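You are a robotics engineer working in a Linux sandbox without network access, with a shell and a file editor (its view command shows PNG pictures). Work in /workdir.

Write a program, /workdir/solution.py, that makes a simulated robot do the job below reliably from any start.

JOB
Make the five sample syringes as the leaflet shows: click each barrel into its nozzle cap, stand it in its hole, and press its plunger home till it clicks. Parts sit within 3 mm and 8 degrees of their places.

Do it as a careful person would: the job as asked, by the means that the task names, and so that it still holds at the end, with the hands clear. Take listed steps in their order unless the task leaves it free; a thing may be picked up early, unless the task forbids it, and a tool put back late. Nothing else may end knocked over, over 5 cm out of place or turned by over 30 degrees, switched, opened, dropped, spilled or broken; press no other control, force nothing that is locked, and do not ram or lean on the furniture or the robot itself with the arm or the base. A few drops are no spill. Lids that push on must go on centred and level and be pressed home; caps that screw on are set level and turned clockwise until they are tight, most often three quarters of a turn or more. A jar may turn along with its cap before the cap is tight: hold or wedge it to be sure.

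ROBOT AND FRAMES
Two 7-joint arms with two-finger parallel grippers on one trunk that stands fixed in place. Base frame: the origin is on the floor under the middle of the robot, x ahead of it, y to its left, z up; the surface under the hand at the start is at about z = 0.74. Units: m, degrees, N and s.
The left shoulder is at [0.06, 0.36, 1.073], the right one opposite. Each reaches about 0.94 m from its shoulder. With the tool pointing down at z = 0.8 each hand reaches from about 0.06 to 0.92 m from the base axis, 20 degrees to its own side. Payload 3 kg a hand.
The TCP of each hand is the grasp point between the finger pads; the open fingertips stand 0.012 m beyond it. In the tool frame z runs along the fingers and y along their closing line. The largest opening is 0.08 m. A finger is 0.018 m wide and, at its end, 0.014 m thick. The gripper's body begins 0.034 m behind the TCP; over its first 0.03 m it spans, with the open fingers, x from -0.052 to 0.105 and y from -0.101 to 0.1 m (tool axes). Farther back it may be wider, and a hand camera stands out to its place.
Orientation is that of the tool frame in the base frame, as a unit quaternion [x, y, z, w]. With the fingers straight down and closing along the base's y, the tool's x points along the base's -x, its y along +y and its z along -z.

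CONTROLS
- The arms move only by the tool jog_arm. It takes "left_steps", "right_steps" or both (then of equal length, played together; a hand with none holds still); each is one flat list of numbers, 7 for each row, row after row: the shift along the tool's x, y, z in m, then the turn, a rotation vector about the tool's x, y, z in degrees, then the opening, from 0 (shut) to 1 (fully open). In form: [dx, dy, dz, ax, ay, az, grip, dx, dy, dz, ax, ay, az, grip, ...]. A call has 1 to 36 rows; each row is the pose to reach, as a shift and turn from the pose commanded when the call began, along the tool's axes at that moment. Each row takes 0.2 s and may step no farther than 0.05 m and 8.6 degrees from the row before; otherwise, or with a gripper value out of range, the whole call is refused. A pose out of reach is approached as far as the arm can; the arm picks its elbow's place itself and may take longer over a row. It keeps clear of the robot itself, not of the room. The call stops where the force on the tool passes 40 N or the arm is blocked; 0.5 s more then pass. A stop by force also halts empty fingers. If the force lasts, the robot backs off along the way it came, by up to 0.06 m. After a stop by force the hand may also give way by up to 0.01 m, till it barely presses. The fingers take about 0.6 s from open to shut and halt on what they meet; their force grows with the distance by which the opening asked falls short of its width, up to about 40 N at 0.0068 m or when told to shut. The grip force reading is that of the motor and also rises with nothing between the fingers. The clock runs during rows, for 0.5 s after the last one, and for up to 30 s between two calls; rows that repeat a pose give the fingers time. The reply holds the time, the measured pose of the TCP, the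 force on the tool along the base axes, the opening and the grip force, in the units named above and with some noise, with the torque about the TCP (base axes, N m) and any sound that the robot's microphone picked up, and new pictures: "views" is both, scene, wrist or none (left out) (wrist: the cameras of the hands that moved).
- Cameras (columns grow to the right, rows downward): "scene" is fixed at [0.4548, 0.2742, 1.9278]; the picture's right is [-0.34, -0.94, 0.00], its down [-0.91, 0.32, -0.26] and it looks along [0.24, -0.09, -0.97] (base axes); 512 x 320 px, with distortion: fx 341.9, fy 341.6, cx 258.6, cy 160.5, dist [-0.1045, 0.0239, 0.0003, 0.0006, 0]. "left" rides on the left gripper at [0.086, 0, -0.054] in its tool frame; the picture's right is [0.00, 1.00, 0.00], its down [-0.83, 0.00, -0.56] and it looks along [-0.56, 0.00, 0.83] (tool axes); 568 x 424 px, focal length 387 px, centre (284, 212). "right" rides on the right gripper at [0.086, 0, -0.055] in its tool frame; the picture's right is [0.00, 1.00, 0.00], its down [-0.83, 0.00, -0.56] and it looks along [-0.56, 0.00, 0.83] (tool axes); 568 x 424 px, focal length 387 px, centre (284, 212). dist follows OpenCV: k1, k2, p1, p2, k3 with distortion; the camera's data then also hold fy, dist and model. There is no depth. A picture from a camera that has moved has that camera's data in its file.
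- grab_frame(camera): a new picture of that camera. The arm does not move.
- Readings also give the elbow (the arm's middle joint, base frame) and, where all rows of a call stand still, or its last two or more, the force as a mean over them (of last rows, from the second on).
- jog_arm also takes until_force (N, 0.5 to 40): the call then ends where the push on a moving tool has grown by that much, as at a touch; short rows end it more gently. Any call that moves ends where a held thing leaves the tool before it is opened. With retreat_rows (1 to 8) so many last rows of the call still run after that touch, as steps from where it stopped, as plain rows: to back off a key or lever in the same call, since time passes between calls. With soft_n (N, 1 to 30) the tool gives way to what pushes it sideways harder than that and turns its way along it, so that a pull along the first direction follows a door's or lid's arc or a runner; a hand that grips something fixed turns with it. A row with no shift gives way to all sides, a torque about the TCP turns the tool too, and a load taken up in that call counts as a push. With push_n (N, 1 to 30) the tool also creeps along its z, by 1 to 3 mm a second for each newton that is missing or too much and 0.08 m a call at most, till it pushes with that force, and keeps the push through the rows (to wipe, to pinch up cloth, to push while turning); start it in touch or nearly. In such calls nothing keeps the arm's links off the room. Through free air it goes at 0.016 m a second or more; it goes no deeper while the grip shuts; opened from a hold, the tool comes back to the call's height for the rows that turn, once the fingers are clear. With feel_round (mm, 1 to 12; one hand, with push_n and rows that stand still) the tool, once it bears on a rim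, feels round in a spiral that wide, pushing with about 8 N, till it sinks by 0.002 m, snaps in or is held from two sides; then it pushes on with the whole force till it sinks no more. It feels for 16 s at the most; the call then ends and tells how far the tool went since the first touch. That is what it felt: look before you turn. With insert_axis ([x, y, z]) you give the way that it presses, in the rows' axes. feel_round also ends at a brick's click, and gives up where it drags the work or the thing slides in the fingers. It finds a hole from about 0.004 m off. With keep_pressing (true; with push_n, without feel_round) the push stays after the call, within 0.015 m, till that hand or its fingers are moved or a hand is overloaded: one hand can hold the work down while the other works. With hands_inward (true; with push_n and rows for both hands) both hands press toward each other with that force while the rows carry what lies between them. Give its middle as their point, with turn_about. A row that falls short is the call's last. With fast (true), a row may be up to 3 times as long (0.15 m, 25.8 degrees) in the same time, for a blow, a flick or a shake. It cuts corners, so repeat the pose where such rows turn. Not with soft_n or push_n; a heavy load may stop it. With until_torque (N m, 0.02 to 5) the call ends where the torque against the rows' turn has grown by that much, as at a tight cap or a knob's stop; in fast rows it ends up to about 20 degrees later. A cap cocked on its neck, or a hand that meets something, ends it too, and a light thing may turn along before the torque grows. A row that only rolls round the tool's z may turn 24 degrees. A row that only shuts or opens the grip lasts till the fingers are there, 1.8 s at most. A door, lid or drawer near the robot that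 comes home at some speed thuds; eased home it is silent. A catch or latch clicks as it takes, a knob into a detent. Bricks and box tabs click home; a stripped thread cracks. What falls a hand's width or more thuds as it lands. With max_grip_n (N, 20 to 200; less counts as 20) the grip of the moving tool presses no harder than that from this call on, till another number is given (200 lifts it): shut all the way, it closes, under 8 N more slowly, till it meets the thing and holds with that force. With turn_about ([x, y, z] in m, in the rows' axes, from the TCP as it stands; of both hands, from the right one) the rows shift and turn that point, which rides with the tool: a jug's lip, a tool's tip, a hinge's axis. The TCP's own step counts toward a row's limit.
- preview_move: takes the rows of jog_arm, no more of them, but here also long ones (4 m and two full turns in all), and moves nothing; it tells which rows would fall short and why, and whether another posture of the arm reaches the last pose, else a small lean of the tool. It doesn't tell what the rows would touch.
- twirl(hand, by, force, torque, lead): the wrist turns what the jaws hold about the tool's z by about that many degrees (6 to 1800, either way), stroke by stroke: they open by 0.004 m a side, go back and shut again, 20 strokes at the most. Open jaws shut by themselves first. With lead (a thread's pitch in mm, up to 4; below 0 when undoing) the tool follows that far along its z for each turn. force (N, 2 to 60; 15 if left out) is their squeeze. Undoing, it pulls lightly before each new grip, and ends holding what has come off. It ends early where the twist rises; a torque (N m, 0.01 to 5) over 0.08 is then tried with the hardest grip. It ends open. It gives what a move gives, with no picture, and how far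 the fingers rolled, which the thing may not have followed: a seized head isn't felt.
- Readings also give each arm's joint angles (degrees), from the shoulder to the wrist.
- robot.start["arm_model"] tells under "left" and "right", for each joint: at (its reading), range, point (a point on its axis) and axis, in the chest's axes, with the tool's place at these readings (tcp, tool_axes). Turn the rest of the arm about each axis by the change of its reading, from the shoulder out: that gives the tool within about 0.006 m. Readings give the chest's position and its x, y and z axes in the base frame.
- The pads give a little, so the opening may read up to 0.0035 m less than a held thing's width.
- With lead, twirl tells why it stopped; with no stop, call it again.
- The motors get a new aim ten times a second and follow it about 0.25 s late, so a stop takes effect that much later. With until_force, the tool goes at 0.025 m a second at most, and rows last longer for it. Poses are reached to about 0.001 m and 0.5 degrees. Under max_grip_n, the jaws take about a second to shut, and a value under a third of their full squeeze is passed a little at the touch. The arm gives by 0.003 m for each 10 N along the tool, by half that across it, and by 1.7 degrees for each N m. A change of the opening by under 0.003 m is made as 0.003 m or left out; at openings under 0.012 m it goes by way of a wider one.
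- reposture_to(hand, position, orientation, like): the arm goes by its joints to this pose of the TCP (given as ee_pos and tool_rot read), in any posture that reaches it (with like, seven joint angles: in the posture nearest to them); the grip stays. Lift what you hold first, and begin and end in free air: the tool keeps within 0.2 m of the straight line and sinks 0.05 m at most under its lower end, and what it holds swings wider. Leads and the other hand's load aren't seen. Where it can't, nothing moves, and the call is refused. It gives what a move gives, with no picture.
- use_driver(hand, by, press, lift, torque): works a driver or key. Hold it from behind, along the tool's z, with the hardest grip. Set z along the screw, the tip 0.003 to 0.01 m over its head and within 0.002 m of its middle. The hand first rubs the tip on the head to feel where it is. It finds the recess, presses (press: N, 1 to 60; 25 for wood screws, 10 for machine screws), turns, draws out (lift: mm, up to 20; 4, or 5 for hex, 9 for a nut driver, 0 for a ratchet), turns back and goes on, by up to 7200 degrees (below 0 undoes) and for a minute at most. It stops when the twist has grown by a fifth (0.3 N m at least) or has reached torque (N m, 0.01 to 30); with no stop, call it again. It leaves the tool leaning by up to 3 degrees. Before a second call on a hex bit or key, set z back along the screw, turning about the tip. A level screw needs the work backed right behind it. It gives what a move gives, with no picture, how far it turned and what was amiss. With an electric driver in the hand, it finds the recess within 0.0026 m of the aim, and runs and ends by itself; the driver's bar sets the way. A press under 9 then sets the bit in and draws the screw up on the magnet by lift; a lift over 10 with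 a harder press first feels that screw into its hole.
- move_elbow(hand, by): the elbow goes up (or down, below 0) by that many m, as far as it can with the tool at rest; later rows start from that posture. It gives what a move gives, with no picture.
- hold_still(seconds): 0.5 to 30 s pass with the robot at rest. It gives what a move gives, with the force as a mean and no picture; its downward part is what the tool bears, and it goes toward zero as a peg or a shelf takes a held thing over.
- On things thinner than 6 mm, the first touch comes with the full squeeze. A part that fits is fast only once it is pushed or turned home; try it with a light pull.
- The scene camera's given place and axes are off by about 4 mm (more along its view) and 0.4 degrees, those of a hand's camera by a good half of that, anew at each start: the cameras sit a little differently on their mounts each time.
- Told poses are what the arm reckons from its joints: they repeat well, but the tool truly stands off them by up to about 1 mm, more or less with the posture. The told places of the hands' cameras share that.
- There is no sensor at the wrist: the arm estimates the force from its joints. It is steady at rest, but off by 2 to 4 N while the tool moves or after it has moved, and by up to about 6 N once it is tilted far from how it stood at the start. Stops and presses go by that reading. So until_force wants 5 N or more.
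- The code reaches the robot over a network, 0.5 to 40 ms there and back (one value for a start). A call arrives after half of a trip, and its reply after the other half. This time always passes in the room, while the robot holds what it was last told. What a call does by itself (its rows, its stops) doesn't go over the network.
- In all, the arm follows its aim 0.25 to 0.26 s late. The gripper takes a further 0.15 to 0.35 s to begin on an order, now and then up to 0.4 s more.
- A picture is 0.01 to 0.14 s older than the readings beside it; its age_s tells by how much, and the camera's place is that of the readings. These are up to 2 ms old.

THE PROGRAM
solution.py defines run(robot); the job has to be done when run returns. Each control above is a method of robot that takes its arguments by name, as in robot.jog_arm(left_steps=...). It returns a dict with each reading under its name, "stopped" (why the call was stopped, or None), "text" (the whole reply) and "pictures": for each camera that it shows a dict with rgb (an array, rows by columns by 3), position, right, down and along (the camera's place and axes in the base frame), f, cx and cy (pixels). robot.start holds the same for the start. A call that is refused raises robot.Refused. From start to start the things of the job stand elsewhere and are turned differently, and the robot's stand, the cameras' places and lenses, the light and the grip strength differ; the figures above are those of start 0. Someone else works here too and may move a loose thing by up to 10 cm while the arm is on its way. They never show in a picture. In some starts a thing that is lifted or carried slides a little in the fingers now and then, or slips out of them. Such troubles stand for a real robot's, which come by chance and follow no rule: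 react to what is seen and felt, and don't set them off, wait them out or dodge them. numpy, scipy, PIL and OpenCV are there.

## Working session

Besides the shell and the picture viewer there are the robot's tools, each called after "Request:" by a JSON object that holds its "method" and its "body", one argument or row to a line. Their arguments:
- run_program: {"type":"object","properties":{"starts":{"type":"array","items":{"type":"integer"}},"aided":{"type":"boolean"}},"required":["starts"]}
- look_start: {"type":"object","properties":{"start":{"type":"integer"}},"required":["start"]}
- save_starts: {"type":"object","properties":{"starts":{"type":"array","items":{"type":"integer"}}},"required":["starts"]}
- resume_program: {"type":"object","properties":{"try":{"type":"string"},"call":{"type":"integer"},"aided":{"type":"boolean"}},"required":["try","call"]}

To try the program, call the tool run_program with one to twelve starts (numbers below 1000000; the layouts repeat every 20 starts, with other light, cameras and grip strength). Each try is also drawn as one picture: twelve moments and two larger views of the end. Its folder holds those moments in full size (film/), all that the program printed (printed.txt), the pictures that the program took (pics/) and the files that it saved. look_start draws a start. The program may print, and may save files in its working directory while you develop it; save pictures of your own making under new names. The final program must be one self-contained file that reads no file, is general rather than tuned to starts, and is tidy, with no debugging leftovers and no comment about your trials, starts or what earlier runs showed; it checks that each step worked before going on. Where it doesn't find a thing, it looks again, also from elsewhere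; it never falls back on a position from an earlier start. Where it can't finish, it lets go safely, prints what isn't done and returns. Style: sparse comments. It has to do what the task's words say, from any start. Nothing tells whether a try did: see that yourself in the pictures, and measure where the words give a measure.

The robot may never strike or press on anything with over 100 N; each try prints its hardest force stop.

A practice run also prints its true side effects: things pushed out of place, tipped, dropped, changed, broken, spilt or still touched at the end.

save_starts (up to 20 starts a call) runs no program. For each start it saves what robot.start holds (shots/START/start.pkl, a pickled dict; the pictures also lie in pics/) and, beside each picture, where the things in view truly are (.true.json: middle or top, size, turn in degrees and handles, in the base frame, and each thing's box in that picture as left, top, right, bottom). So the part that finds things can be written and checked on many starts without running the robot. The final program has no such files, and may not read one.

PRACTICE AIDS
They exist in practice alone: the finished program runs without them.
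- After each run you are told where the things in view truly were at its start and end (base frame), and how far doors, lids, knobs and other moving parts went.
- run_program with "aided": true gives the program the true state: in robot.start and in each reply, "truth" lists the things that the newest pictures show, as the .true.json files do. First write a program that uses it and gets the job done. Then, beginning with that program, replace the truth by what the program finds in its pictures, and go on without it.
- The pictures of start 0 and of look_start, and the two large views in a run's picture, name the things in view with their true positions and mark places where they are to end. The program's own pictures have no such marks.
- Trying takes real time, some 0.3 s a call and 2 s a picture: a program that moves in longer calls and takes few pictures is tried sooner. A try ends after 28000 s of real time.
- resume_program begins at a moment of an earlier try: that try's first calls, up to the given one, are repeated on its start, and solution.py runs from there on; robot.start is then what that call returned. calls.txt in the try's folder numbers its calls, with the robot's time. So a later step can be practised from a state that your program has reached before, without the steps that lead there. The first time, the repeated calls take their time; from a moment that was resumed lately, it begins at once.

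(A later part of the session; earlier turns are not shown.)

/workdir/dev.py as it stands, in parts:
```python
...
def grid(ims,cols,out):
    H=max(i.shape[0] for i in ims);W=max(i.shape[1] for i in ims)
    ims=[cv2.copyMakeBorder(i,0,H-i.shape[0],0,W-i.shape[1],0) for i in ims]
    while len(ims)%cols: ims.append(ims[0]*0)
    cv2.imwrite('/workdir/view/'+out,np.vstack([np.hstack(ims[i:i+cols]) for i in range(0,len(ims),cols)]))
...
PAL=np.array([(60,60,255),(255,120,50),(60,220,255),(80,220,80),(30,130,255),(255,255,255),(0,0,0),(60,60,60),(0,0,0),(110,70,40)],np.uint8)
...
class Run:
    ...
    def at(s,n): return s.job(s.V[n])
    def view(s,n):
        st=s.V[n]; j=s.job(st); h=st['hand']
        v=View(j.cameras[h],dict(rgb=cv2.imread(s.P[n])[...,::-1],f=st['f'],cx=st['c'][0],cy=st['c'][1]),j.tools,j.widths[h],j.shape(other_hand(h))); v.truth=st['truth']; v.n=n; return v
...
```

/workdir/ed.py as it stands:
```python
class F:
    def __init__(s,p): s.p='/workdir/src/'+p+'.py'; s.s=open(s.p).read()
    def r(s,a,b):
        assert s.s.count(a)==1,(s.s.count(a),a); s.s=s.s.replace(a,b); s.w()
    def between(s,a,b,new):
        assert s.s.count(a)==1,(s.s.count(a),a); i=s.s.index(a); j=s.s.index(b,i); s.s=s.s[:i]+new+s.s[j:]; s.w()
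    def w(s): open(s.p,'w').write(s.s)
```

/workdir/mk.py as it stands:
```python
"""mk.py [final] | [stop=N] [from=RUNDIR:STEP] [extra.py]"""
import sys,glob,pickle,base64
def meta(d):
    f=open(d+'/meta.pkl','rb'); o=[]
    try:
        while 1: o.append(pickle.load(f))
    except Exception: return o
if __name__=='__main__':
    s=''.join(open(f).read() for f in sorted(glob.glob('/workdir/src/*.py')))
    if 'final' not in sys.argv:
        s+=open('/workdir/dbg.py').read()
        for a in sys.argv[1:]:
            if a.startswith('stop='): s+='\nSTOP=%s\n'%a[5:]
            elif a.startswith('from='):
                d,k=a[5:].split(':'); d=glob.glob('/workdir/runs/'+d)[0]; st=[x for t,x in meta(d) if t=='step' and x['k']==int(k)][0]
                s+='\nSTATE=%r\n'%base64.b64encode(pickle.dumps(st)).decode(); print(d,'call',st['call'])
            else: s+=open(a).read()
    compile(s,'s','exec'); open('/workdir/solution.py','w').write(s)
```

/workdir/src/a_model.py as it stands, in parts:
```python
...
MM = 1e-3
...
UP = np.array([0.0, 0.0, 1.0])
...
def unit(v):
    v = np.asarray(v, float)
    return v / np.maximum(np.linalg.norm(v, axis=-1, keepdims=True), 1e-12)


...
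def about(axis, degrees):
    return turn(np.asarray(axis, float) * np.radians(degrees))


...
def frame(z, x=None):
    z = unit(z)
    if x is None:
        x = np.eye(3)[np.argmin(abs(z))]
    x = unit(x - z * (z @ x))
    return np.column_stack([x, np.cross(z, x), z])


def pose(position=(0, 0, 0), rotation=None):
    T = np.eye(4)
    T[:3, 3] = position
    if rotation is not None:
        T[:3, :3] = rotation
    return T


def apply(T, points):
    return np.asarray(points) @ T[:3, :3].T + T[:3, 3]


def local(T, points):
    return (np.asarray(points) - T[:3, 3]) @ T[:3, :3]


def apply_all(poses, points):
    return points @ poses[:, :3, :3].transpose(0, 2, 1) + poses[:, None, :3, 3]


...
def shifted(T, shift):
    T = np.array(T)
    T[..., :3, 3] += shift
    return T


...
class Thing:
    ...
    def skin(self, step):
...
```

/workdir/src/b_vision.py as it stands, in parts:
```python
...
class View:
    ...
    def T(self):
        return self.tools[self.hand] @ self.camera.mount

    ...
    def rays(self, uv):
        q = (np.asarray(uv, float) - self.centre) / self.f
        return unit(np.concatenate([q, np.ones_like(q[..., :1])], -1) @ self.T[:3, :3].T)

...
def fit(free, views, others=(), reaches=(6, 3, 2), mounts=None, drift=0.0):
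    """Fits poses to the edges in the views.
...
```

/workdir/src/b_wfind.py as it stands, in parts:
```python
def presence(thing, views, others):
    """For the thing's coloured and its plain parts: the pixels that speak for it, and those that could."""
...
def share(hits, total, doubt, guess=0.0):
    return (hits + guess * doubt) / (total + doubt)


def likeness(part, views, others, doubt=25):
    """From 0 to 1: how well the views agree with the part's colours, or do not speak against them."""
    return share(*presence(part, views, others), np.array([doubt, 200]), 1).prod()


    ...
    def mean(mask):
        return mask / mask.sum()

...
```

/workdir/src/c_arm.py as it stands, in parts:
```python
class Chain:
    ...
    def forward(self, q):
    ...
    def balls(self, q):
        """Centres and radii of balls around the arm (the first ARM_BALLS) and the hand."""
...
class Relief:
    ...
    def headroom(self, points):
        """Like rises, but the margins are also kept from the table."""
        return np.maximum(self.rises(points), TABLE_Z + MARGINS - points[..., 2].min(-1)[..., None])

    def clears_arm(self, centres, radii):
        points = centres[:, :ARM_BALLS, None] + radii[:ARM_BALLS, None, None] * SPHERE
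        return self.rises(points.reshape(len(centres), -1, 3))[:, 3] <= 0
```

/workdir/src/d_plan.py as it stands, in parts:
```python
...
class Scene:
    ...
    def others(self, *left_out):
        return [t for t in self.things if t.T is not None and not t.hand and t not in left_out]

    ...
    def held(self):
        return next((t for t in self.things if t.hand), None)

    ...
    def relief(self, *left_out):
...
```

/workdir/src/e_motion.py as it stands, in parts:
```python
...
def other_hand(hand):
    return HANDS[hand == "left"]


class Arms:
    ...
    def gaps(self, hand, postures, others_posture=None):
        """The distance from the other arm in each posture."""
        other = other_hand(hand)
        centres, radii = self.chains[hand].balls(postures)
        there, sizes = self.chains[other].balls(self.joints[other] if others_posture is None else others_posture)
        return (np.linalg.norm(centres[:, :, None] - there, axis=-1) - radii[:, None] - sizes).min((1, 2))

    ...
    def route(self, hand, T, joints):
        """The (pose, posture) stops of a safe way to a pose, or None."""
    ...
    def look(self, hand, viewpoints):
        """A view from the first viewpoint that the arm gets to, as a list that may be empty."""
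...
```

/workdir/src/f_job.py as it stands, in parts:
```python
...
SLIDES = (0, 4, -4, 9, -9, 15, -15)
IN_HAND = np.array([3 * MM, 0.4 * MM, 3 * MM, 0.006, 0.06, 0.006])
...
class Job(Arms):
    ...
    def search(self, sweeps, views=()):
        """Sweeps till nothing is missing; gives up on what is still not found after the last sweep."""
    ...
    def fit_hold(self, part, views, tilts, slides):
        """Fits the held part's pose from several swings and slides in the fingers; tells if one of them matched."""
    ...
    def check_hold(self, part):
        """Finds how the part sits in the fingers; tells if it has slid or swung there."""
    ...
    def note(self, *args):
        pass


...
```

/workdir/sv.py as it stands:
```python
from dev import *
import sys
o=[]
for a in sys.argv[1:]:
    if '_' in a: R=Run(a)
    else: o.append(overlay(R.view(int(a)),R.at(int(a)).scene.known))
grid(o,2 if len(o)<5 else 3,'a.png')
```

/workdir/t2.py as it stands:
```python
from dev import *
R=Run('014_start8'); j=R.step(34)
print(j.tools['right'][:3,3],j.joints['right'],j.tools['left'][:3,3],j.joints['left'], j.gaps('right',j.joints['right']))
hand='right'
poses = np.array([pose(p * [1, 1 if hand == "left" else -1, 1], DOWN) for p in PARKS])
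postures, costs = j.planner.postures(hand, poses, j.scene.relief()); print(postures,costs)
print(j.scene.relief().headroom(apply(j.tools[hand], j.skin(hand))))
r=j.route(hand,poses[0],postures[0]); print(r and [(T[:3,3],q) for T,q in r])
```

```bash
cd /workdir && sed -n '/^STEP 6 /,/^STEP 7 /p;/^STEP 10 /,/^STEP 11 /p;/^STEP 12 /,/^STEP 14 /p;/^STEP 16 /,/^STEP 17 /p' runs/014_start17/log.txt | cut -c1-150; cat >> t2.py <<'E'
print(j.route(hand,poses[1],postures[1]))
chain=j.chains[hand]; P=np.linspace(j.joints[hand],postures[1],10); T=chain.forward(P)[0]; rel=j.scene.relief()
print(rel.headroom(apply_all(T,j.skin(hand)))[:,-2],rel.clears_arm(*chain.balls(P)),j.gaps(hand,P), j.scene.rack.T[:3,3])
E
OMP_NUM_THREADS=1 python t2.py | tail -3
```

```text
STEP 6 call 188 clock 289.5 cpu 52 held 10 ml barrel
      c189 rep l [753.6 164.8 945.4] F [0.3, 2.1, 1.6] w 0.017   
      c190 rep l [603.  150.5 883.2] F [0.1, 0.8, 4.3] w 0.017   
      pic 39 left
  hold 10 ml barrel q 0.18 foot [-0.6  -0.07 -0.19] ang 0.1 y 0.1
      c193 rep r [433.1 151.3 971.9] F [0.3, 0.2, -0.4] w 0.08   
      pic 40 right
  hold 10 ml barrel q 0.32 foot [-0.52 -0.08 -0.43] ang 0.3 y 0.0
  SETBACK the 10 ml barrel is not seen in the fingers
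STEP 7 call 195 clock 300.2 cpu 58 held 10 ml barrel
STEP 10 call 270 clock 408.9 cpu 66 held 60 ml barrel
      c271 rep l [550.1 266.  991.4] F [0.0, 2.4, 1.5] w 0.0296   
      c272 rep l [542.1 -32.2 915.5] F [-0.5, 2.0, 4.4] w 0.0294   
      pic 54 left
  hold 60 ml barrel q 0.48 foot [-11.37   0.28 -10.47] ang 0.8 y -0.1
  SETBACK the 60 ml barrel has shifted in the fingers
STEP 11 call 274 clock 416.4 cpu 68 held 60 ml barrel
STEP 12 call 314 clock 469.0 cpu 72 held 60 ml barrel
      c315 rep r [ 420.  -419.8 1100.1] F [0.8, 0.3, -1.3] w 0.08   
      c316 rep l [ 603.7  -74.2 1043.4] F [1.1, 1.0, 3.1] w 0.0296   
      c317 rep l [ 728.4 -156.1 1040.1] F [-2.1, 0.6, 3.2] w 0.0294   
      pic 63 left
  hold 60 ml barrel q 0.60 foot [-11.23   0.14  -9.84] ang -0.0 y -0.0
  SETBACK the 60 ml barrel has shifted in the fingers
STEP 13 call 319 clock 478.3 cpu 73 held 60 ml barrel
      pic 64 left
  hold 60 ml barrel q 0.65 foot [-11.29   0.14  -9.88] ang -0.0 y -0.0
      c322 rep l [710.7 577.7 962.7] F [0.9, -0.3, 1.4] w 0.0294   
      c323 rep l [711.1 577.3 802.1] F [0.3, 0.8, 2.1] w 0.0294   
      pic 65 left
  hold 60 ml barrel q 0.96 foot [-11.37   0.09  -9.66] ang 0.2 y 0.0
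      c326 jog l [711.  578.  767.7] F [0.2, 0.0, 1.3] w 0.0294 6  
      c327 jog l [710.7 578.1 762.5] F [-1.2, -0.2, 2.8] w 0.0294 6  stopped in row 4 (left hand): the force on the tool changed by as much as was ask
      c329 jog l [710.7 578.  762.5] F [-1.1, 0.0, 2.4] w 0.0534   
      c330 jog l [710.6 578.  777.2] F [0.9, 0.6, 1.0] w 0.0534   
      c331 jog l [710.8 577.5 818.5] F [0.3, 0.2, 1.7] w 0.0534   
      c332 jog l [710.8 577.6 818. ] F [-0.6, 0.7, 1.7] w 0.0795   
      c333 rep l [719.3 563.3 917.1] F [-1.0, 0.2, 3.1] w 0.0795   
      pic 66 left
  SETBACK the 60 ml barrel is not where it was
STEP 14 call 335 clock 501.9 cpu 76 held None
STEP 16 call 359 clock 535.6 cpu 80 held 60 ml barrel
      c360 rep r [ 340.3 -539.4 1120. ] F [0.9, 0.7, -0.8] w 0.08   
      c361 rep l [ 715.7  334.5 1033. ] F [-0.2, 0.9, 2.2] w 0.0294   
      c362 rep l [ 726.9 -158.3 1039.9] F [0.6, -0.5, 1.3] w 0.0294   
      pic 73 left
  hold 60 ml barrel q 0.23 foot [ 1.15  0.36 -1.33] ang 0.6 y -0.1
      c365 rep r [ 774.  -426.1 1103.7] F [1.1, -0.8, 0.3] w 0.08   
      pic 74 right
  hold 60 ml barrel q 0.36 foot [ 0.93  0.37 -1.69] ang 1.0 y -0.1
  SETBACK the 60 ml barrel is not seen in the fingers
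STEP 17 call 367 clock 550.9 cpu 87 held 60 ml barrel
[(array([ 0.42, -0.42,  1.1 ]), array([ -8.63, -34.08,  -0.73, 147.05,  -0.44,  67.02,  -9.06]))]
None
[-0.33 -0.33 -0.34 -0.34 -0.34 -0.34 -0.35  7.87  7.86  7.86] [ True  True  True  True  True  True  True  True  True  True] [0.07 0.08 0.1  0.11 0.13 0.15 0.16 0.18 0.19 0.2 ] [0.73 0.15 0.74]
```

```bash
cd /workdir && OMP_NUM_THREADS=1 python sv.py 014_start17 39 40 54 63 66 73
```

```text
(no output)
```

View /workdir/view/a.png

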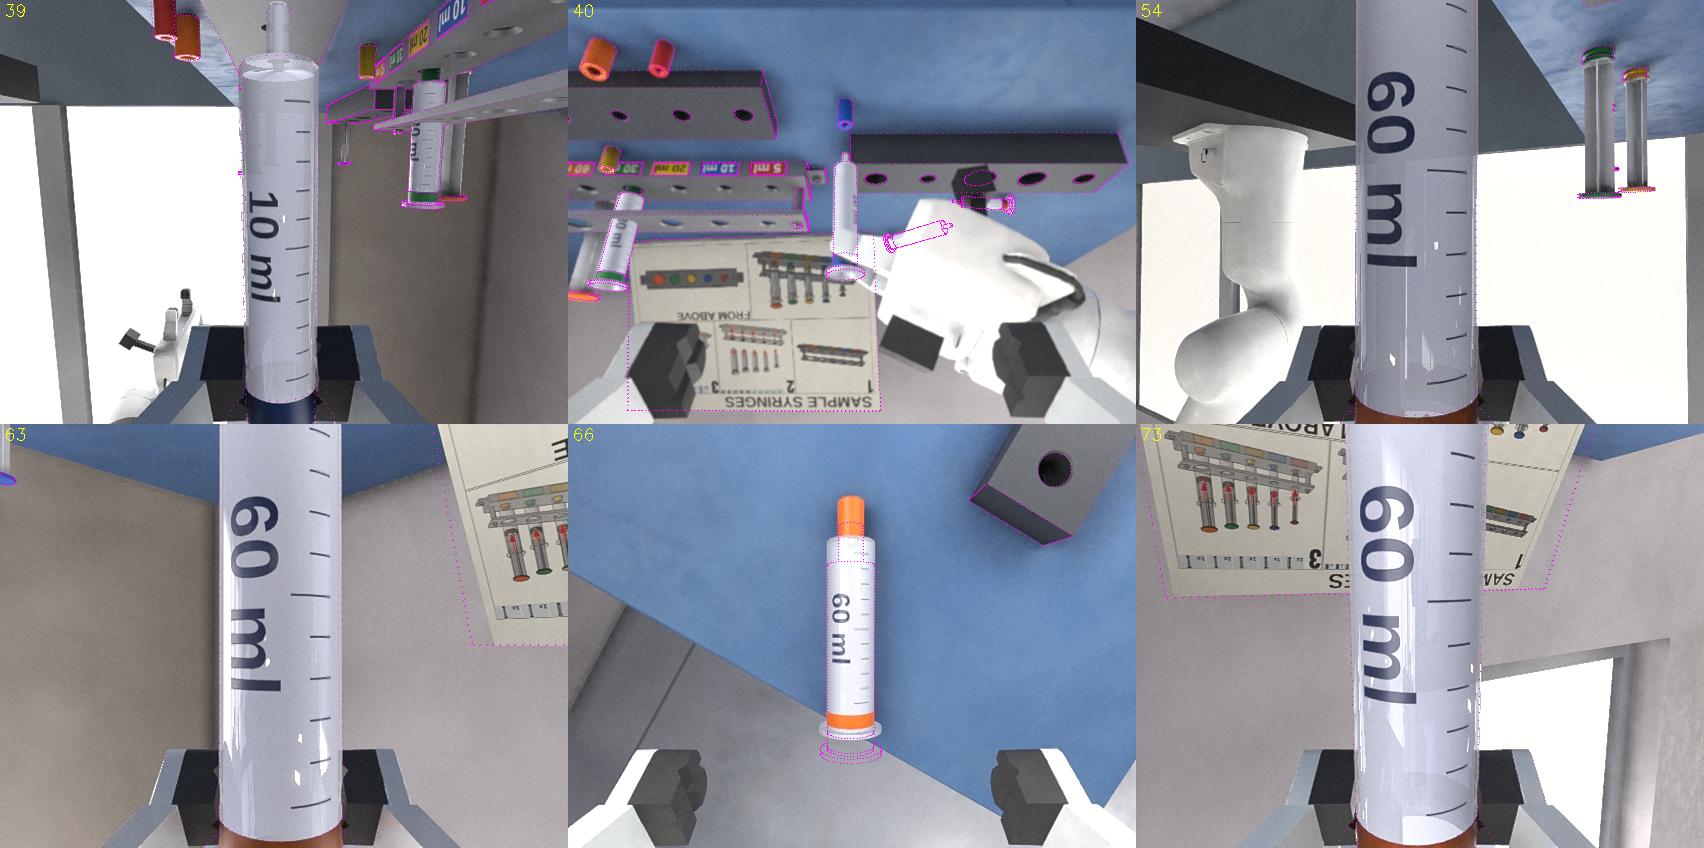

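```bash
cd /workdir && for s in 8 10; do grep -B12 'SETBACK the nozzle' runs/014_start$s/log.txt | cut -c1-175; echo; done; grep -B7 -A3 'SETBACK something' runs/014_start8/log.txt | cut -c1-900; grep -B9 -A1 'SETBACK the 5' runs/014_start5/log.txt | cut -c1-170;  grep -B6 -A1 'SETBACK the 5' runs/014_start9/log.txt | cut -c1-170
```

```text
      c308 rep r [ 519.8  143.3 1096.3] F [0.1, 1.5, 1.0] w 0.0799   
      c309 rep r [445.5 320.6 846.4] F [0.2, 3.8, -1.2] w 0.0799   
      pic 62 right
  hold 60 ml barrel q 0.50 foot [-3.34  0.42 -6.02] ang 0.5 y -0.2
  line 60 ml barrel 60 ml cap [60, 61, 62] [172. 334.] [62. 75.] corr [0.95 0.7  2.02] foot [-2.94  0.42 -5.55] target [591.4  320.85 739.89] [-0. -0.]
      c312 jog l [592.2 321.9 884.3] F [-0.9, 0.8, -1.8] w 0.0295   
      c313 jog l [592.7 322.3 881.8] F [-1.1, 0.6, 2.5] w 0.0295   
      c314 jog l [591.6 321.9 883.7] F [-0.2, 1.2, -2.0] w 0.0295   
      c315 jog l [592.3 322.  881.6] F [-0.6, -0.1, 1.9] w 0.0295   
  aligned [0.09 0.37 2.93] [ 0.05 -0.27]
      c316 jog l [593.  322.1 878.3] F [-1.4, 0.8, -1.1] w 0.0295 6  stopped in row 3 (left hand): the force on the tool changed by as much as was asked; the commanded pose no
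      c318 jog l [591.6 322.7 878.5] F [-0.4, 0.3, -0.7] w 0.0295 6  stopped in row 2 (left hand): the force on the tool changed by as much as was asked; the commanded pose no
  SETBACK the nozzle of the 60 ml barrel met the rim of its cap

      c323 jog l [605.8 215.1 845.2] F [-1.3, -1.3, 1.2] w 0.0137 8  
      c324 jog l [605.9 215.  836.7] F [-1.4, -1.0, 2.7] w 0.0137 8  
      pic 60 left
      c327 rep r [426.  161.1 892.7] F [0.2, 1.5, -1.4] w 0.0799   
      pic 61 right
  hold 5 ml barrel q 0.48 foot [ 1.35  2.68 -1.  ] ang 0.4 y -0.8
  line 5 ml barrel 5 ml cap [60, 61] [ 87. 189.] [101. 129.] corr [-1.44 -0.29  1.03] foot [ 1.28  2.94 -0.95] target [605.97 210.03 740.59] [ 0. -0.]
      c330 jog l [603.4 215.4 833. ] F [-1.4, -0.5, 1.0] w 0.0137   
      c331 jog l [604.1 214.9 829.1] F [-2.3, -0.2, 0.6] w 0.0137   
  aligned [0.23 0.08 1.48] [-0.1  -0.09]
      c332 jog l [604.3 214.8 827.8] F [-3.0, -0.3, 2.1] w 0.0137 6  stopped in row 3 (left hand): the force on the tool changed by as much as was asked; the commanded pose no
      c334 jog l [604.  214.4 827.7] F [-2.4, -0.5, 2.9] w 0.0137 6  stopped in row 2 (left hand): the force on the tool changed by as much as was asked; the commanded pose no
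  SETBACK the nozzle of the 5 ml barrel met the rim of its cap

      c763 jog l [730.  203.7 903.4] F [0.1, -1.5, -1.8] w 0.0   
      c764 jog l [731.  203.5 923. ] F [0.5, -0.7, -2.1] w 0.0   
STEP 46 call 764 clock 1167.3 cpu 135 held None
      c765 rep l [ 691.7  375.3 1008.1] F [-0.2, -0.6, -1.7] w 0.0   
      c766 jog l [ 691.8  375.2 1008.1] F [0.1, -0.5, -1.7] w 0.0799   
      pic 131 left
  standing ('5 ml barrel', array([35., 50.]), array([0.63, 1.11, 0.55])) ('10 ml barrel', array([41., 53.]), array([0.59, 0.79, 0.07])) ('20 ml barrel', array([23., 32.]), array([ 0.33,  0.95, -0.2 ])) ('60 ml barrel', array([82., 87.]), array([-0.3 ,  1.13, -0.24])) ('5 ml plunger', array([22., 24.]), array([ 0.65,  0.08, -0.23])) ('10 ml plunger', array([20., 24.]), array([-0.07,  0.02, -0.29])) ('20 ml plunger', array([25., 25.]), array([-0.35,  0.  , -0.46])) ('60 ml plunger', array([28., 29.]), array([-0.69, -0.13,  0.01]))
  SETBACK something is not where it should be
STEP 47 call 768 clock 1172.7 cpu 136 held None
      c769 rep l [ 419.5  419.2 1099.7] F [1.4, -0.3, -1.2] w 0.0799   
      c770 rep r [ 597.  -319.7 1048.9] F [-1.2, -1.0, 1.2] w 0.0799   
  hold 5 ml barrel q 0.67 foot [1.24 0.38 0.22] ang 1.1 y 0.2
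      c173 jog l [626.5 641.1 761.5] F [0.0, 0.3, 1.8] w 0.0134 6  
      c174 jog l [626.1 641.  754.4] F [-0.1, 1.1, 4.8] w 0.0134 6  
      c175 jog l [626.3 641.4 753.4] F [0.6, 0.9, 1.2] w 0.0374   
      c176 jog l [626.6 641.4 767.7] F [0.3, 0.0, -1.2] w 0.0374   
      c177 jog l [626.5 641.3 803.5] F [0.4, 0.6, -1.2] w 0.0374   
      c178 jog l [626.5 641.2 803.4] F [0.3, 0.5, -1.0] w 0.08   
      c179 rep l [641.6 617.3 908.8] F [0.7, 0.9, -0.6] w 0.08   
      pic 39 left
  SETBACK the 5 ml barrel is not where it was
STEP 7 call 181 clock 286.0 cpu 47 held None
      c172 rep l [731.9 -60.1 895.5] F [-0.2, -0.3, -1.7] w 0.0137   
      pic 37 left
  hold 5 ml barrel q 0.38 foot [ 2.   -0.35 -2.34] ang 1.7 y 0.1
      c175 rep r [ 698.8 -249.9  942.7] F [1.3, -0.5, -1.5] w 0.08   
      pic 38 right
  hold 5 ml barrel q 0.39 foot [-0.36 -0.32 -0.37] ang -1.2 y 0.1
  SETBACK the 5 ml barrel is not seen in the fingers
STEP 7 call 177 clock 263.9 cpu 49 held 5 ml barrel
```

```bash
cd /workdir && OMP_NUM_THREADS=1 python sv.py 014_start8 60 61 62 014_start10 60 61 014_start5 39 014_start9 37 38 014_start8 131; grep -B12 'pic 60 left' runs/014_start10/log.txt | grep hold
```

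```text
  hold 5 ml barrel q 0.24 foot [ 1.27  0.87 -0.93] ang 0.5 y -0.3
  hold 5 ml barrel q 0.46 foot [-0.13  0.87 -0.08] ang 0.6 y -0.4
```

View /workdir/view/a.png

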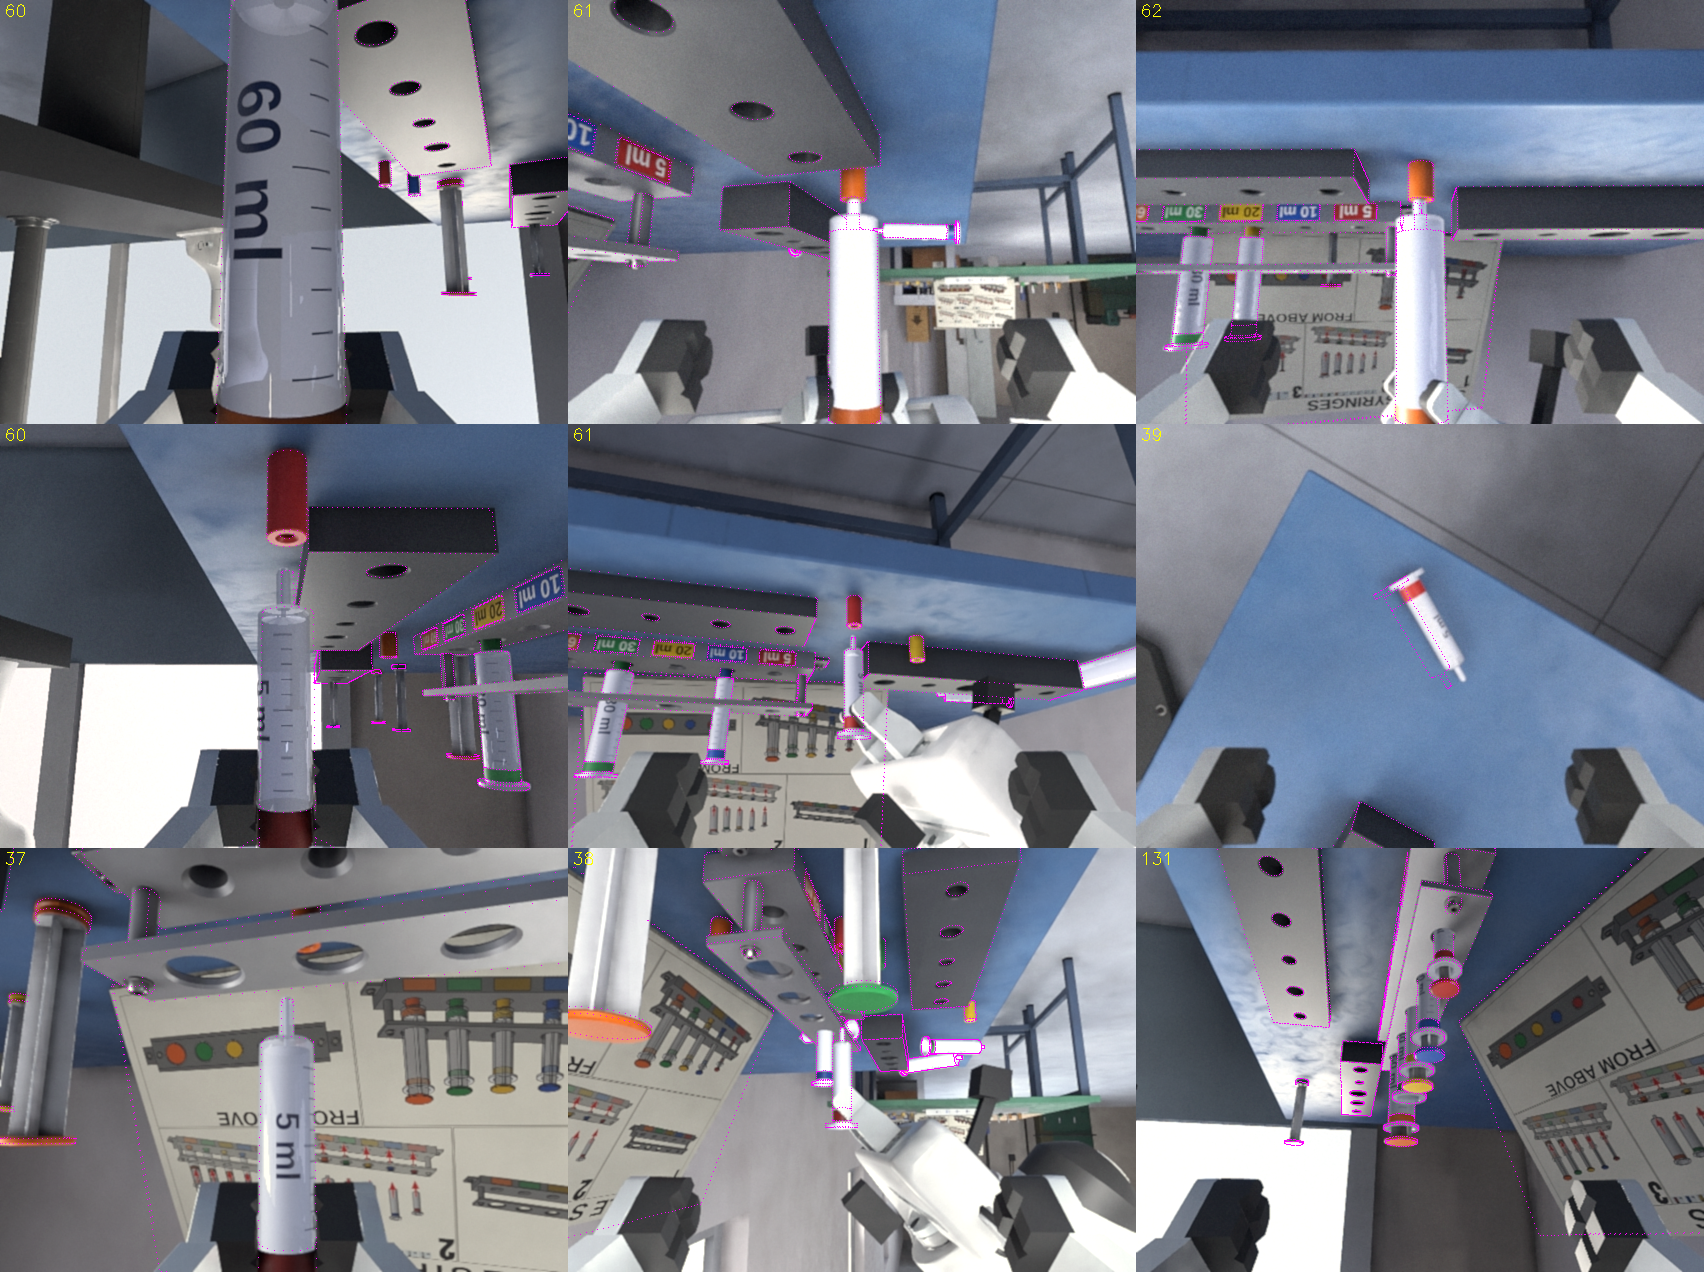

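```bash
cd /workdir && cat > t2.py <<'E'
from dev import *
R=Run('014_start8'); v=R.view(60); print([t for t in v.truth if 'sixty' in t['name']])
o=[]
for r,n in (('014_start8',60),('014_start17',54),('014_start17',63),('014_start17',39),('014_start9',37),('014_start10',60)):
    v=Run(r).view(n); print(v.rgb[420,280:288].mean(0), np.bincount(v.surfaces[416:422,260:310].ravel(),minlength=10)); o.append(PAL[v.surfaces][::2,::2])
grid(o,3,'a.png')
E
OMP_NUM_THREADS=1 python t2.py
```

```text
[{'name': 'sixty millilitre barrel', 'centre': [0.59, 0.319, 0.835], 'size': [0.04, 0.04, 0.136], 'yaw': 150.0, 'tilt': 0, 'foot_top_z': [0.767, 0.903]}]
[58.09 30.   19.75] [ 14   0   0   0 150 136   0   0   0   0]
[99.13 55.35 39.38] [  2   0   0   0 216  60   0  22   0   0]
[103.6   52.62  28.5 ] [  0   0   0   0 225  75   0   0   0   0]
[30.5  41.58 70.25] [  0 186   0   0   0  71   0   0   0  43]
[70.26 28.11 28.  ] [300   0   0   0   0   0   0   0   0   0]
[69.02 29.1  29.38] [300   0   0   0   0   0   0   0   0   0]
```

```bash
cd /workdir && cat > thold.py <<'E'
from dev import *
import sys,re
np.set_printoptions(precision=1)
Q=[];E=[];L=[]
for d in sorted(glob.glob('runs/01[14]_*')):
    R=Run(d[5:]); last=None
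    for line in open(d+'/log.txt'):
        m=re.match(r'      pic (\d+) (\w+)',line)
        if m: last=int(m[1])
        ns=None
        if line.startswith('  hold'):
            j=R.at(last)
            if j.scene.held.hand==R.V[last]['hand']: ns=[last]
        if line.startswith('  line'): ns=eval(re.search(r'\[[\d, ]+\]',line)[0]); j=R.at(ns[-1])
        if not ns: continue
        p=j.scene.held; V=[R.view(n) for n in ns]; p.T=j.grip.T; got=[]; j.note=lambda *a: got.append(a)
        ok=j.fit_hold(p,V,[0],SLIDES); q=got[-1][3]; T=got[-1][2]
        tr=[x for v in V for x in v.truth if p.kind in x['name']]
        if not tr: continue
        W=j.tools[p.hand]@T; x=min(tr,key=lambda x:np.linalg.norm(x['centre']-W[:3,3]-.05*W[:3,2])); e=(apply(W,UP*x['size'][2]/2)-x['centre'])*1e3
        Q.append((len(ns)>1,q,np.linalg.norm(e[:2]),abs(e[2])))
        if q<.5 or abs(e).max()>(2.5 if len(ns)>1 else 4): print(d[5:],ns,p,'q %.2f'%q,e,x['tilt'],flush=True)
Q=np.array(Q); np.set_printoptions(precision=2)
for k in (0,1): print(k,(Q[:,0]==k).sum(),*[np.percentile(Q[Q[:,0]==k,c],[2,10,50,90,98]) for c in (1,2,3)])
E
export OMP_NUM_THREADS=1; time python thold.py
```

```text
011_start0 [51] 30 ml barrel q 0.85 [-0.1  1.4 10.1] 1
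011_start14 [24] 5 ml barrel q 0.46 [-1.   0.5  0.2] 1
011_start14 [38] 30 ml barrel q 0.37 [-0.3 -0.3  0.8] 1
011_start14 [39, 40, 41] 30 ml barrel q 0.44 [-0.   0.   0.9] 0
011_start14 [54] 10 ml barrel q 0.74 [-1.5  2.1  4.4] 0
011_start14 [55, 56] 10 ml barrel q 0.28 [-1.4  1.5  1.6] 3
011_start14 [75] 60 ml barrel q 0.83 [0.2 1.3 5.2] 0
011_start2 [21] 60 ml barrel q 0.64 [0.4 0.7 4.6] 1
011_start2 [80, 81] 10 ml barrel q 0.28 [-0.3 -0.   0.9] 3
011_start2 [91] 5 ml barrel q 0.27 [-0.3  1.   0.6] 0
011_start2 [92, 93] 5 ml barrel q 0.38 [-0.1  0.1  0.4] 1
011_start4 [45] 10 ml barrel q 0.48 [ 0.2 -0.7  0.2] 0
011_start4 [87] 30 ml barrel q 0.05 [ 11.6  46.3 -31.7] 65
011_start4 [88, 89] 30 ml barrel q 0.05 [ 11.6  45.4 -26.7] 64
011_start4 [91] 30 ml barrel q 0.05 [ -0.4  45.7 -31.5] 64
011_start4 [92, 93] 30 ml barrel q 0.05 [  0.3  45.9 -31.2] 64
011_start4 [95] 30 ml barrel q 0.05 [-11.5  44.  -30.8] 64
011_start4 [96, 97] 30 ml barrel q 0.05 [-11.7  43.5 -33.3] 63
011_start4 [99] 30 ml barrel q 0.05 [-12.3  45.8 -27.8] 60
011_start4 [100] 30 ml barrel q 0.05 [ 15.2 -24.5  33.8] 41
011_start6 [27] 60 ml barrel q 0.81 [-0.9  0.4  9.9] 0
011_start6 [41] 20 ml barrel q 0.31 [-0.4 -1.   1.1] 1
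011_start6 [143] 10 ml barrel q 0.75 [-1.   2.5  9.4] 4
011_start7 [39] 30 ml barrel q 0.45 [-0.2  0.1  1.5] 0
011_start7 [69] 60 ml barrel q 0.50 [-0.5 -0.4 -0.4] 0
011_start7 [74] 60 ml barrel q 0.54 [-0.2  0.1 16.7] 0
011_start7 [78] 60 ml barrel q 0.48 [-0.5 -1.2 16.3] 0
011_start7 [82, 83, 84] 60 ml barrel q 0.49 [ 0.4 -0.9  0.5] 0
011_start7 [89] 10 ml barrel q 0.43 [ 0.4 -0.6  2.3] 1
014_start10 [58] 5 ml barrel q 0.24 [0.8 1.7 0.9] 1
014_start10 [60, 61] 5 ml barrel q 0.50 [0.8 1.1 0.6] 1
014_start10 [92] 20 ml barrel q 0.45 [-1.   0.8  1.3] 0
014_start12 [21] 10 ml barrel q 0.44 [ 0.2 -1.   0.2] 0
014_start12 [22, 23, 24] 10 ml barrel q 0.45 [-1.9 -1.   1.2] 1
014_start12 [76] 5 ml barrel q 0.49 [-0.3  0.3 -0.1] 0
014_start12 [96] 30 ml barrel q 0.50 [0.6 0.3 2.2] 1
014_start12 [101] 30 ml barrel q 0.36 [-1.2 -1.2  0.2] 0
014_start12 [136] 5 ml plunger q 0.47 [-0.3 -2.1 -0.9] 0
014_start12 [142, 143] 10 ml plunger q 0.49 [-1.4 -0.4 -0.8] 1
014_start17 [39] 10 ml barrel q 0.18 [ 0.1 -0.3  1.4] 0
014_start17 [46] 10 ml barrel q 0.44 [-0.7  1.   0.6] 0
014_start17 [47, 48, 49] 10 ml barrel q 0.49 [-0.6  0.1  0.1] 1
014_start17 [54] 60 ml barrel q 0.48 [ 0.4  0.2 15.9] 0
014_start17 [55] 60 ml barrel q 0.48 [ 0.8  0.7 15.7] 0
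014_start17 [64] 60 ml barrel q 0.61 [-1.4  0.7 15.2] 0
014_start17 [73] 60 ml barrel q 0.23 [-1.2 -0.7  0.2] 0
014_start17 [75] 60 ml barrel q 0.29 [-1.2 -0.7  0.3] 0
014_start17 [80] 60 ml barrel q 0.32 [-0.9 -0.6  0.9] 1
014_start17 [82] 60 ml barrel q 0.87 [-8.1 13.4  1.1] 88
014_start17 [83] 60 ml barrel q 0.88 [-5.1  8.2  0.9] 88
014_start17 [84] 60 ml barrel q 0.90 [-8.1 13.   1.8] 88
014_start17 [110] 5 ml barrel q 0.36 [-0.6 -0.1  1. ] 1
014_start17 [112, 113] 5 ml barrel q 0.48 [-0.5  0.7  0.8] 0
014_start5 [27, 28] 10 ml barrel q 0.50 [0.5 0.3 0.6] 1
014_start5 [84] 60 ml barrel q 0.87 [0.3 1.4 9.1] 0
014_start8 [59] 60 ml barrel q 0.41 [0.5 0.7 9.3] 1
014_start8 [63] 60 ml barrel q 0.64 [1.4 0.6 5.8] 0
014_start8 [64, 65, 66] 60 ml barrel q 0.55 [0.5 0.8 8.3] 0
014_start8 [68] 60 ml barrel q 0.88 [-0.5  0.5  5.1] 0
014_start8 [79] 10 ml barrel q 0.43 [-0.7 -0.6  0.3] 1
014_start8 [80, 81, 82] 10 ml barrel q 0.43 [-0.2  1.6  0.4] 1
014_start8 [97] 5 ml barrel q 0.31 [-0.2 -0.5  0.8] 0
014_start9 [19] 10 ml barrel q 0.45 [-0.6 -0.6  0.8] 0
014_start9 [24] 10 ml barrel q 0.41 [-1.1 -0.1 -0.3] 1
014_start9 [37] 5 ml barrel q 0.38 [-1.2 -1.   0.6] 0
014_start9 [39] 5 ml barrel q 0.43 [-0.3 -0.7  0.7] 1
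014_start9 [59] 60 ml barrel q 0.43 [-1.9 -0.1  0.3] 0
014_start9 [64] 60 ml barrel q 0.57 [-1.5  0.2  4.2] 1
0 236 [0.14 0.44 0.7  0.91 0.95] [ 0.19  0.34  0.97  1.94 19.58] [ 0.04  0.12  0.67  3.04 20.04]
1 181 [0.28 0.51 0.65 0.8  0.9 ] [0.12 0.31 0.79 1.66 2.28] [0.02 0.12 0.55 1.29 4.63]
real	2m16.184s
user	2m14.062s
sys	0m2.175s
```

```bash
cd /workdir && cp -r src src_v1 && cat > e.py <<'E'
from ed import F
f=F('b_vision')
f.r('''    strength = np.einsum("ntk,nk->nt", look[:, 8:-4] - look[:, 4:-8] + after - before, unit(contrast)) / 2
''','''    change = (look[:, 8:-4] - look[:, 4:-8] + after - before) / 2
    # Along shallow rays the table glares or ends, so the contrast may lie either way.
    shallow = (view.rays(uv)[:, 2:] > -0.75) & (tags >= 0)[:, None]
    strength = np.maximum(np.einsum("ntk,nk->nt", change, unit(contrast)), 0.7 * shallow * np.linalg.norm(change, axis=2))
''')
f.r('''    return dict(own=own[found], normal=normal[found], uv=(uv + shift[:, None] * normal)[found], tags=tags[found],
                weight=np.minimum(merit[rows, best] / 0.25, 1)[found], bright=bright[found], expected=len(uv))
''','''    worth = np.minimum(12 / (tags[:, None] == tags).sum(1), 1) if thing.rods else np.ones(len(tags))
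    return dict(own=own[found], normal=normal[found], uv=(uv + shift[:, None] * normal)[found], worth=worth[found],
                weight=np.minimum(merit[rows, best] / 0.25, 1)[found], bright=bright[found], expected=worth.sum())
''')
f.r('''(abs(m["miss"]) < 1).sum(), m["expected"]''','''m["worth"] @ (abs(m["miss"]) < 1), m["expected"]''')
E
python e.py; grep -n '"tags"\|\[.tags.\]' src/*.py dev.py; cat > t2.py <<'E'
from dev import *
np.set_printoptions(precision=2)
C=[('011_start0',[51]),('011_start14',[38]),('011_start14',[55,56]),('011_start2',[80,81]),('011_start2',[91]),('011_start4',[87]),('011_start4',[88,89]),('011_start6',[27]),('011_start6',[41]),('011_start7',[74]),('014_start10',[58]),('014_start10',[60,61]),('014_start17',[39]),('014_start17',[54]),('014_start17',[73]),('014_start17',[82]),('014_start8',[64,65,66]),('014_start8',[97]),('014_start9',[37])]
for r,ns in C:
    R=Run(r); j=R.at(ns[-1]); p=j.scene.held; V=[R.view(n) for n in ns]; p.T=j.grip.T; o=j.scene.others()
    met=fit({p:IN_HAND},V,o,(10,5,2),drift=[1*MM*(v.hand!=p.hand) for v in V])[p]
    c=presence(p,V,o); print(r,ns,p,met,'%.2f'%share(*met,4),'colour',c[:,0].round(),'plain',c[:,1].round(),(p.T-j.grip.T)[:3,3]*1e3)
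E
python t2.py
```

```text
011_start0 [51] 30 ml barrel [29.81 36.  ] 0.75 colour [ 754. 1028.] plain [37386. 38722.] [ 0.57  0.35 -3.  ]
011_start14 [38] 30 ml barrel [48.28 64.  ] 0.71 colour [625. 719.] plain [28518. 29488.] [ 0.82 -0.03 -0.75]
011_start14 [55, 56] 10 ml barrel [ 85.43 117.  ] 0.71 colour [119. 730.] plain [11720. 11741.] [ 0.48  0.26 -1.  ]
011_start2 [80, 81] 10 ml barrel [ 89.74 115.  ] 0.75 colour [ 474. 1284.] plain [16723. 17064.] [-0.72 -0.52  0.85]
011_start2 [91] 5 ml barrel [29.51 52.  ] 0.53 colour [722. 722.] plain [8307. 8503.] [ 0.64  0.12 -0.19]
011_start4 [87] 30 ml barrel [ 1.32 57.  ] 0.02 colour [   0. 2145.] plain [13985. 23457.] [-2.69 -0.16  2.07]
011_start4 [88, 89] 30 ml barrel [ 10.81 152.  ] 0.07 colour [ 163. 1087.] plain [16367. 28281.] [-1.97 -0.65 -4.77]
011_start6 [27] 60 ml barrel [36. 36.] 0.90 colour [1889. 2116.] plain [39184. 40998.] [ 2.55 -0.45 -1.39]
011_start6 [41] 20 ml barrel [44.97 65.  ] 0.65 colour [1250. 1278.] plain [21423. 22340.] [ 0.53 -0.05 -0.09]
011_start7 [74] 60 ml barrel [33.35 36.  ] 0.83 colour [109. 255.] plain [43529. 46295.] [ 0.69 -0.23  0.07]
014_start10 [58] 5 ml barrel [26.22 54.  ] 0.45 colour [694. 724.] plain [8254. 8270.] [ 0.95 -0.48 -0.77]
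014_start10 [60, 61] 5 ml barrel [ 74.32 113.  ] 0.64 colour [834. 875.] plain [8720. 8787.] [ 0.44 -0.41 -0.37]
014_start17 [39] 10 ml barrel [35.57 65.  ] 0.52 colour [365. 593.] plain [20481. 20687.] [-0.77 -0.06  0.25]
014_start17 [54] 60 ml barrel [35.91 36.  ] 0.90 colour [212. 353.] plain [44255. 46341.] [ 1.08  0.4  -2.42]
014_start17 [73] 60 ml barrel [25.22 34.  ] 0.66 colour [173. 207.] plain [26162. 26715.] [ 0.87  0.36 -2.03]
014_start17 [82] 60 ml barrel [31.55 32.  ] 0.88 colour [35. 70.] plain [47979. 49519.] [ 1.16  0.33 -1.12]
014_start8 [64, 65, 66] 60 ml barrel [119.06 144.  ] 0.80 colour [ 660. 1025.] plain [49675. 52445.] [ 1.54  0.31 -0.97]
014_start8 [97] 5 ml barrel [12. 33.] 0.32 colour [364. 364.] plain [5690. 5766.] [ 0.17 -0.01 -0.9 ]
014_start9 [37] 5 ml barrel [22.59 53.  ] 0.40 colour [278. 278.] plain [0. 0.] [ 1.95 -0.34 -2.28]
```

```bash
cd /workdir && cat > e.py <<'E'
from ed import F
f=F('f_job')
f.between('''        others, results = self.scene.others(), []
        for tilt''','''    def check_hold''','''        others, results = self.scene.others(), []
        centred = pose(part.T[:3, 3] * [1, 0, 1] - 4 * MM * UP, frame(part.T[:3, 2] * [1, 0, 1]))
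        for tilt, slide in itertools.product(tilts, slides):
            trial = part.at(pose(4 * MM * UP, about([0, 1, 0], tilt)) @ centred @ pose(slide * MM * UP))
            trial.hand = part.hand
            if not results or likeness(trial, views, others, 400) > 0.25:
                met = fit({trial: IN_HAND}, views, others, (10, 5, 2), drift=[1 * MM * (v.hand != part.hand) for v in views])[trial]
                results.append((share(*met, 8) * (0.6 + 0.4 * likeness(trial, views, others, 400)) + 0.1 * (not results), trial.T))
        quality, T = max(results, key=lambda r: r[0])
        self.note('hold', part, T, quality)
        if quality > 0.38:
            part.T = T
        return quality > 0.38

''')
f.r('''        hand, watcher, before = part.hand, other_hand(part.hand), part.T
''','''        if self.grip.endwise:
            return False
        hand, watcher, before = part.hand, other_hand(part.hand), part.T
''')
f.r('''        if not self.grip.pinch:
            self.check_hold(part)
''','''        self.check_hold(part)
''')
f.r('if not self.grip.pinch and self.check_hold(part):','if self.check_hold(part):')
f=F('d_plan')
f.between('''    """A way to hold a part:''','''class Stance''','''    """A way to hold a part: its pose in the tool frame and the width between the pads.

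    The closing fingers turn a lying part on the table by `skew`, so that the hand can stand askew to it.
    """

    def __init__(self, T, width, cost=0.0, skew=0):
        self.T, self.width, self.cost, self.skew = T, width, cost, skew
        self.endwise = abs(T[1, 2]) > 0.5
        self.pinch = width < 6 * MM

    def turned(self, place, part=1.0):
        pivot = apply(place, local(self.T, 5 * MM * UP) * UP)
        return pose(pivot, about(UP, self.skew * part)) @ shifted(place, -pivot)


''')
E
python e.py; export OMP_NUM_THREADS=1; time python thold.py
```

```text
011_start14 [65] 60 ml barrel q 0.45 [-0.2  0.1  0.8] 88
011_start2 [29] 60 ml barrel q 0.60 [-0.5  1.6 15.6] 0
011_start4 [87] 30 ml barrel q 0.11 [ 10.6  42.4 -31.7] 65
011_start4 [88, 89] 30 ml barrel q 0.15 [ 11.1  45.2 -26.1] 64
011_start4 [91] 30 ml barrel q 0.11 [ -0.3  50.  -31.5] 64
011_start4 [92, 93] 30 ml barrel q 0.12 [ -0.1  44.4 -34.3] 64
011_start4 [95] 30 ml barrel q 0.10 [-11.4  43.6 -30.8] 64
011_start4 [96, 97] 30 ml barrel q 0.14 [-12.7  46.6 -28.9] 63
011_start4 [99] 30 ml barrel q 0.11 [-13.4  49.7 -27.4] 60
011_start4 [100] 30 ml barrel q 0.10 [ 15.2 -24.5  33.8] 41
011_start6 [137, 138] 30 ml barrel q 0.37 [-0.4  1.9 -0.1] 1
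014_start17 [110] 5 ml barrel q 0.46 [-0.5 -0.3  1. ] 1
014_start8 [79] 10 ml barrel q 0.48 [-0.9  0.9 -0.1] 1
014_start8 [97] 5 ml barrel q 0.39 [-0.4 -0.   0.7] 0
014_start9 [24] 10 ml barrel q 0.43 [-1.6  0.4 -0.1] 1
014_start9 [37] 5 ml barrel q 0.47 [-1.2 -1.   0.6] 0
014_start9 [39] 5 ml barrel q 0.46 [-0.6 -0.4  0.6] 1
0 236 [0.31 0.59 0.81 0.92 0.97] [ 0.17  0.34  0.92  1.77 10.87] [ 0.02  0.1   0.62  1.6  19.14]
1 181 [0.49 0.66 0.83 0.95 0.98] [0.11 0.3  0.79 1.63 2.3 ] [0.02 0.09 0.52 1.22 2.08]
real	2m13.233s
user	2m11.711s
sys	0m1.995s
```

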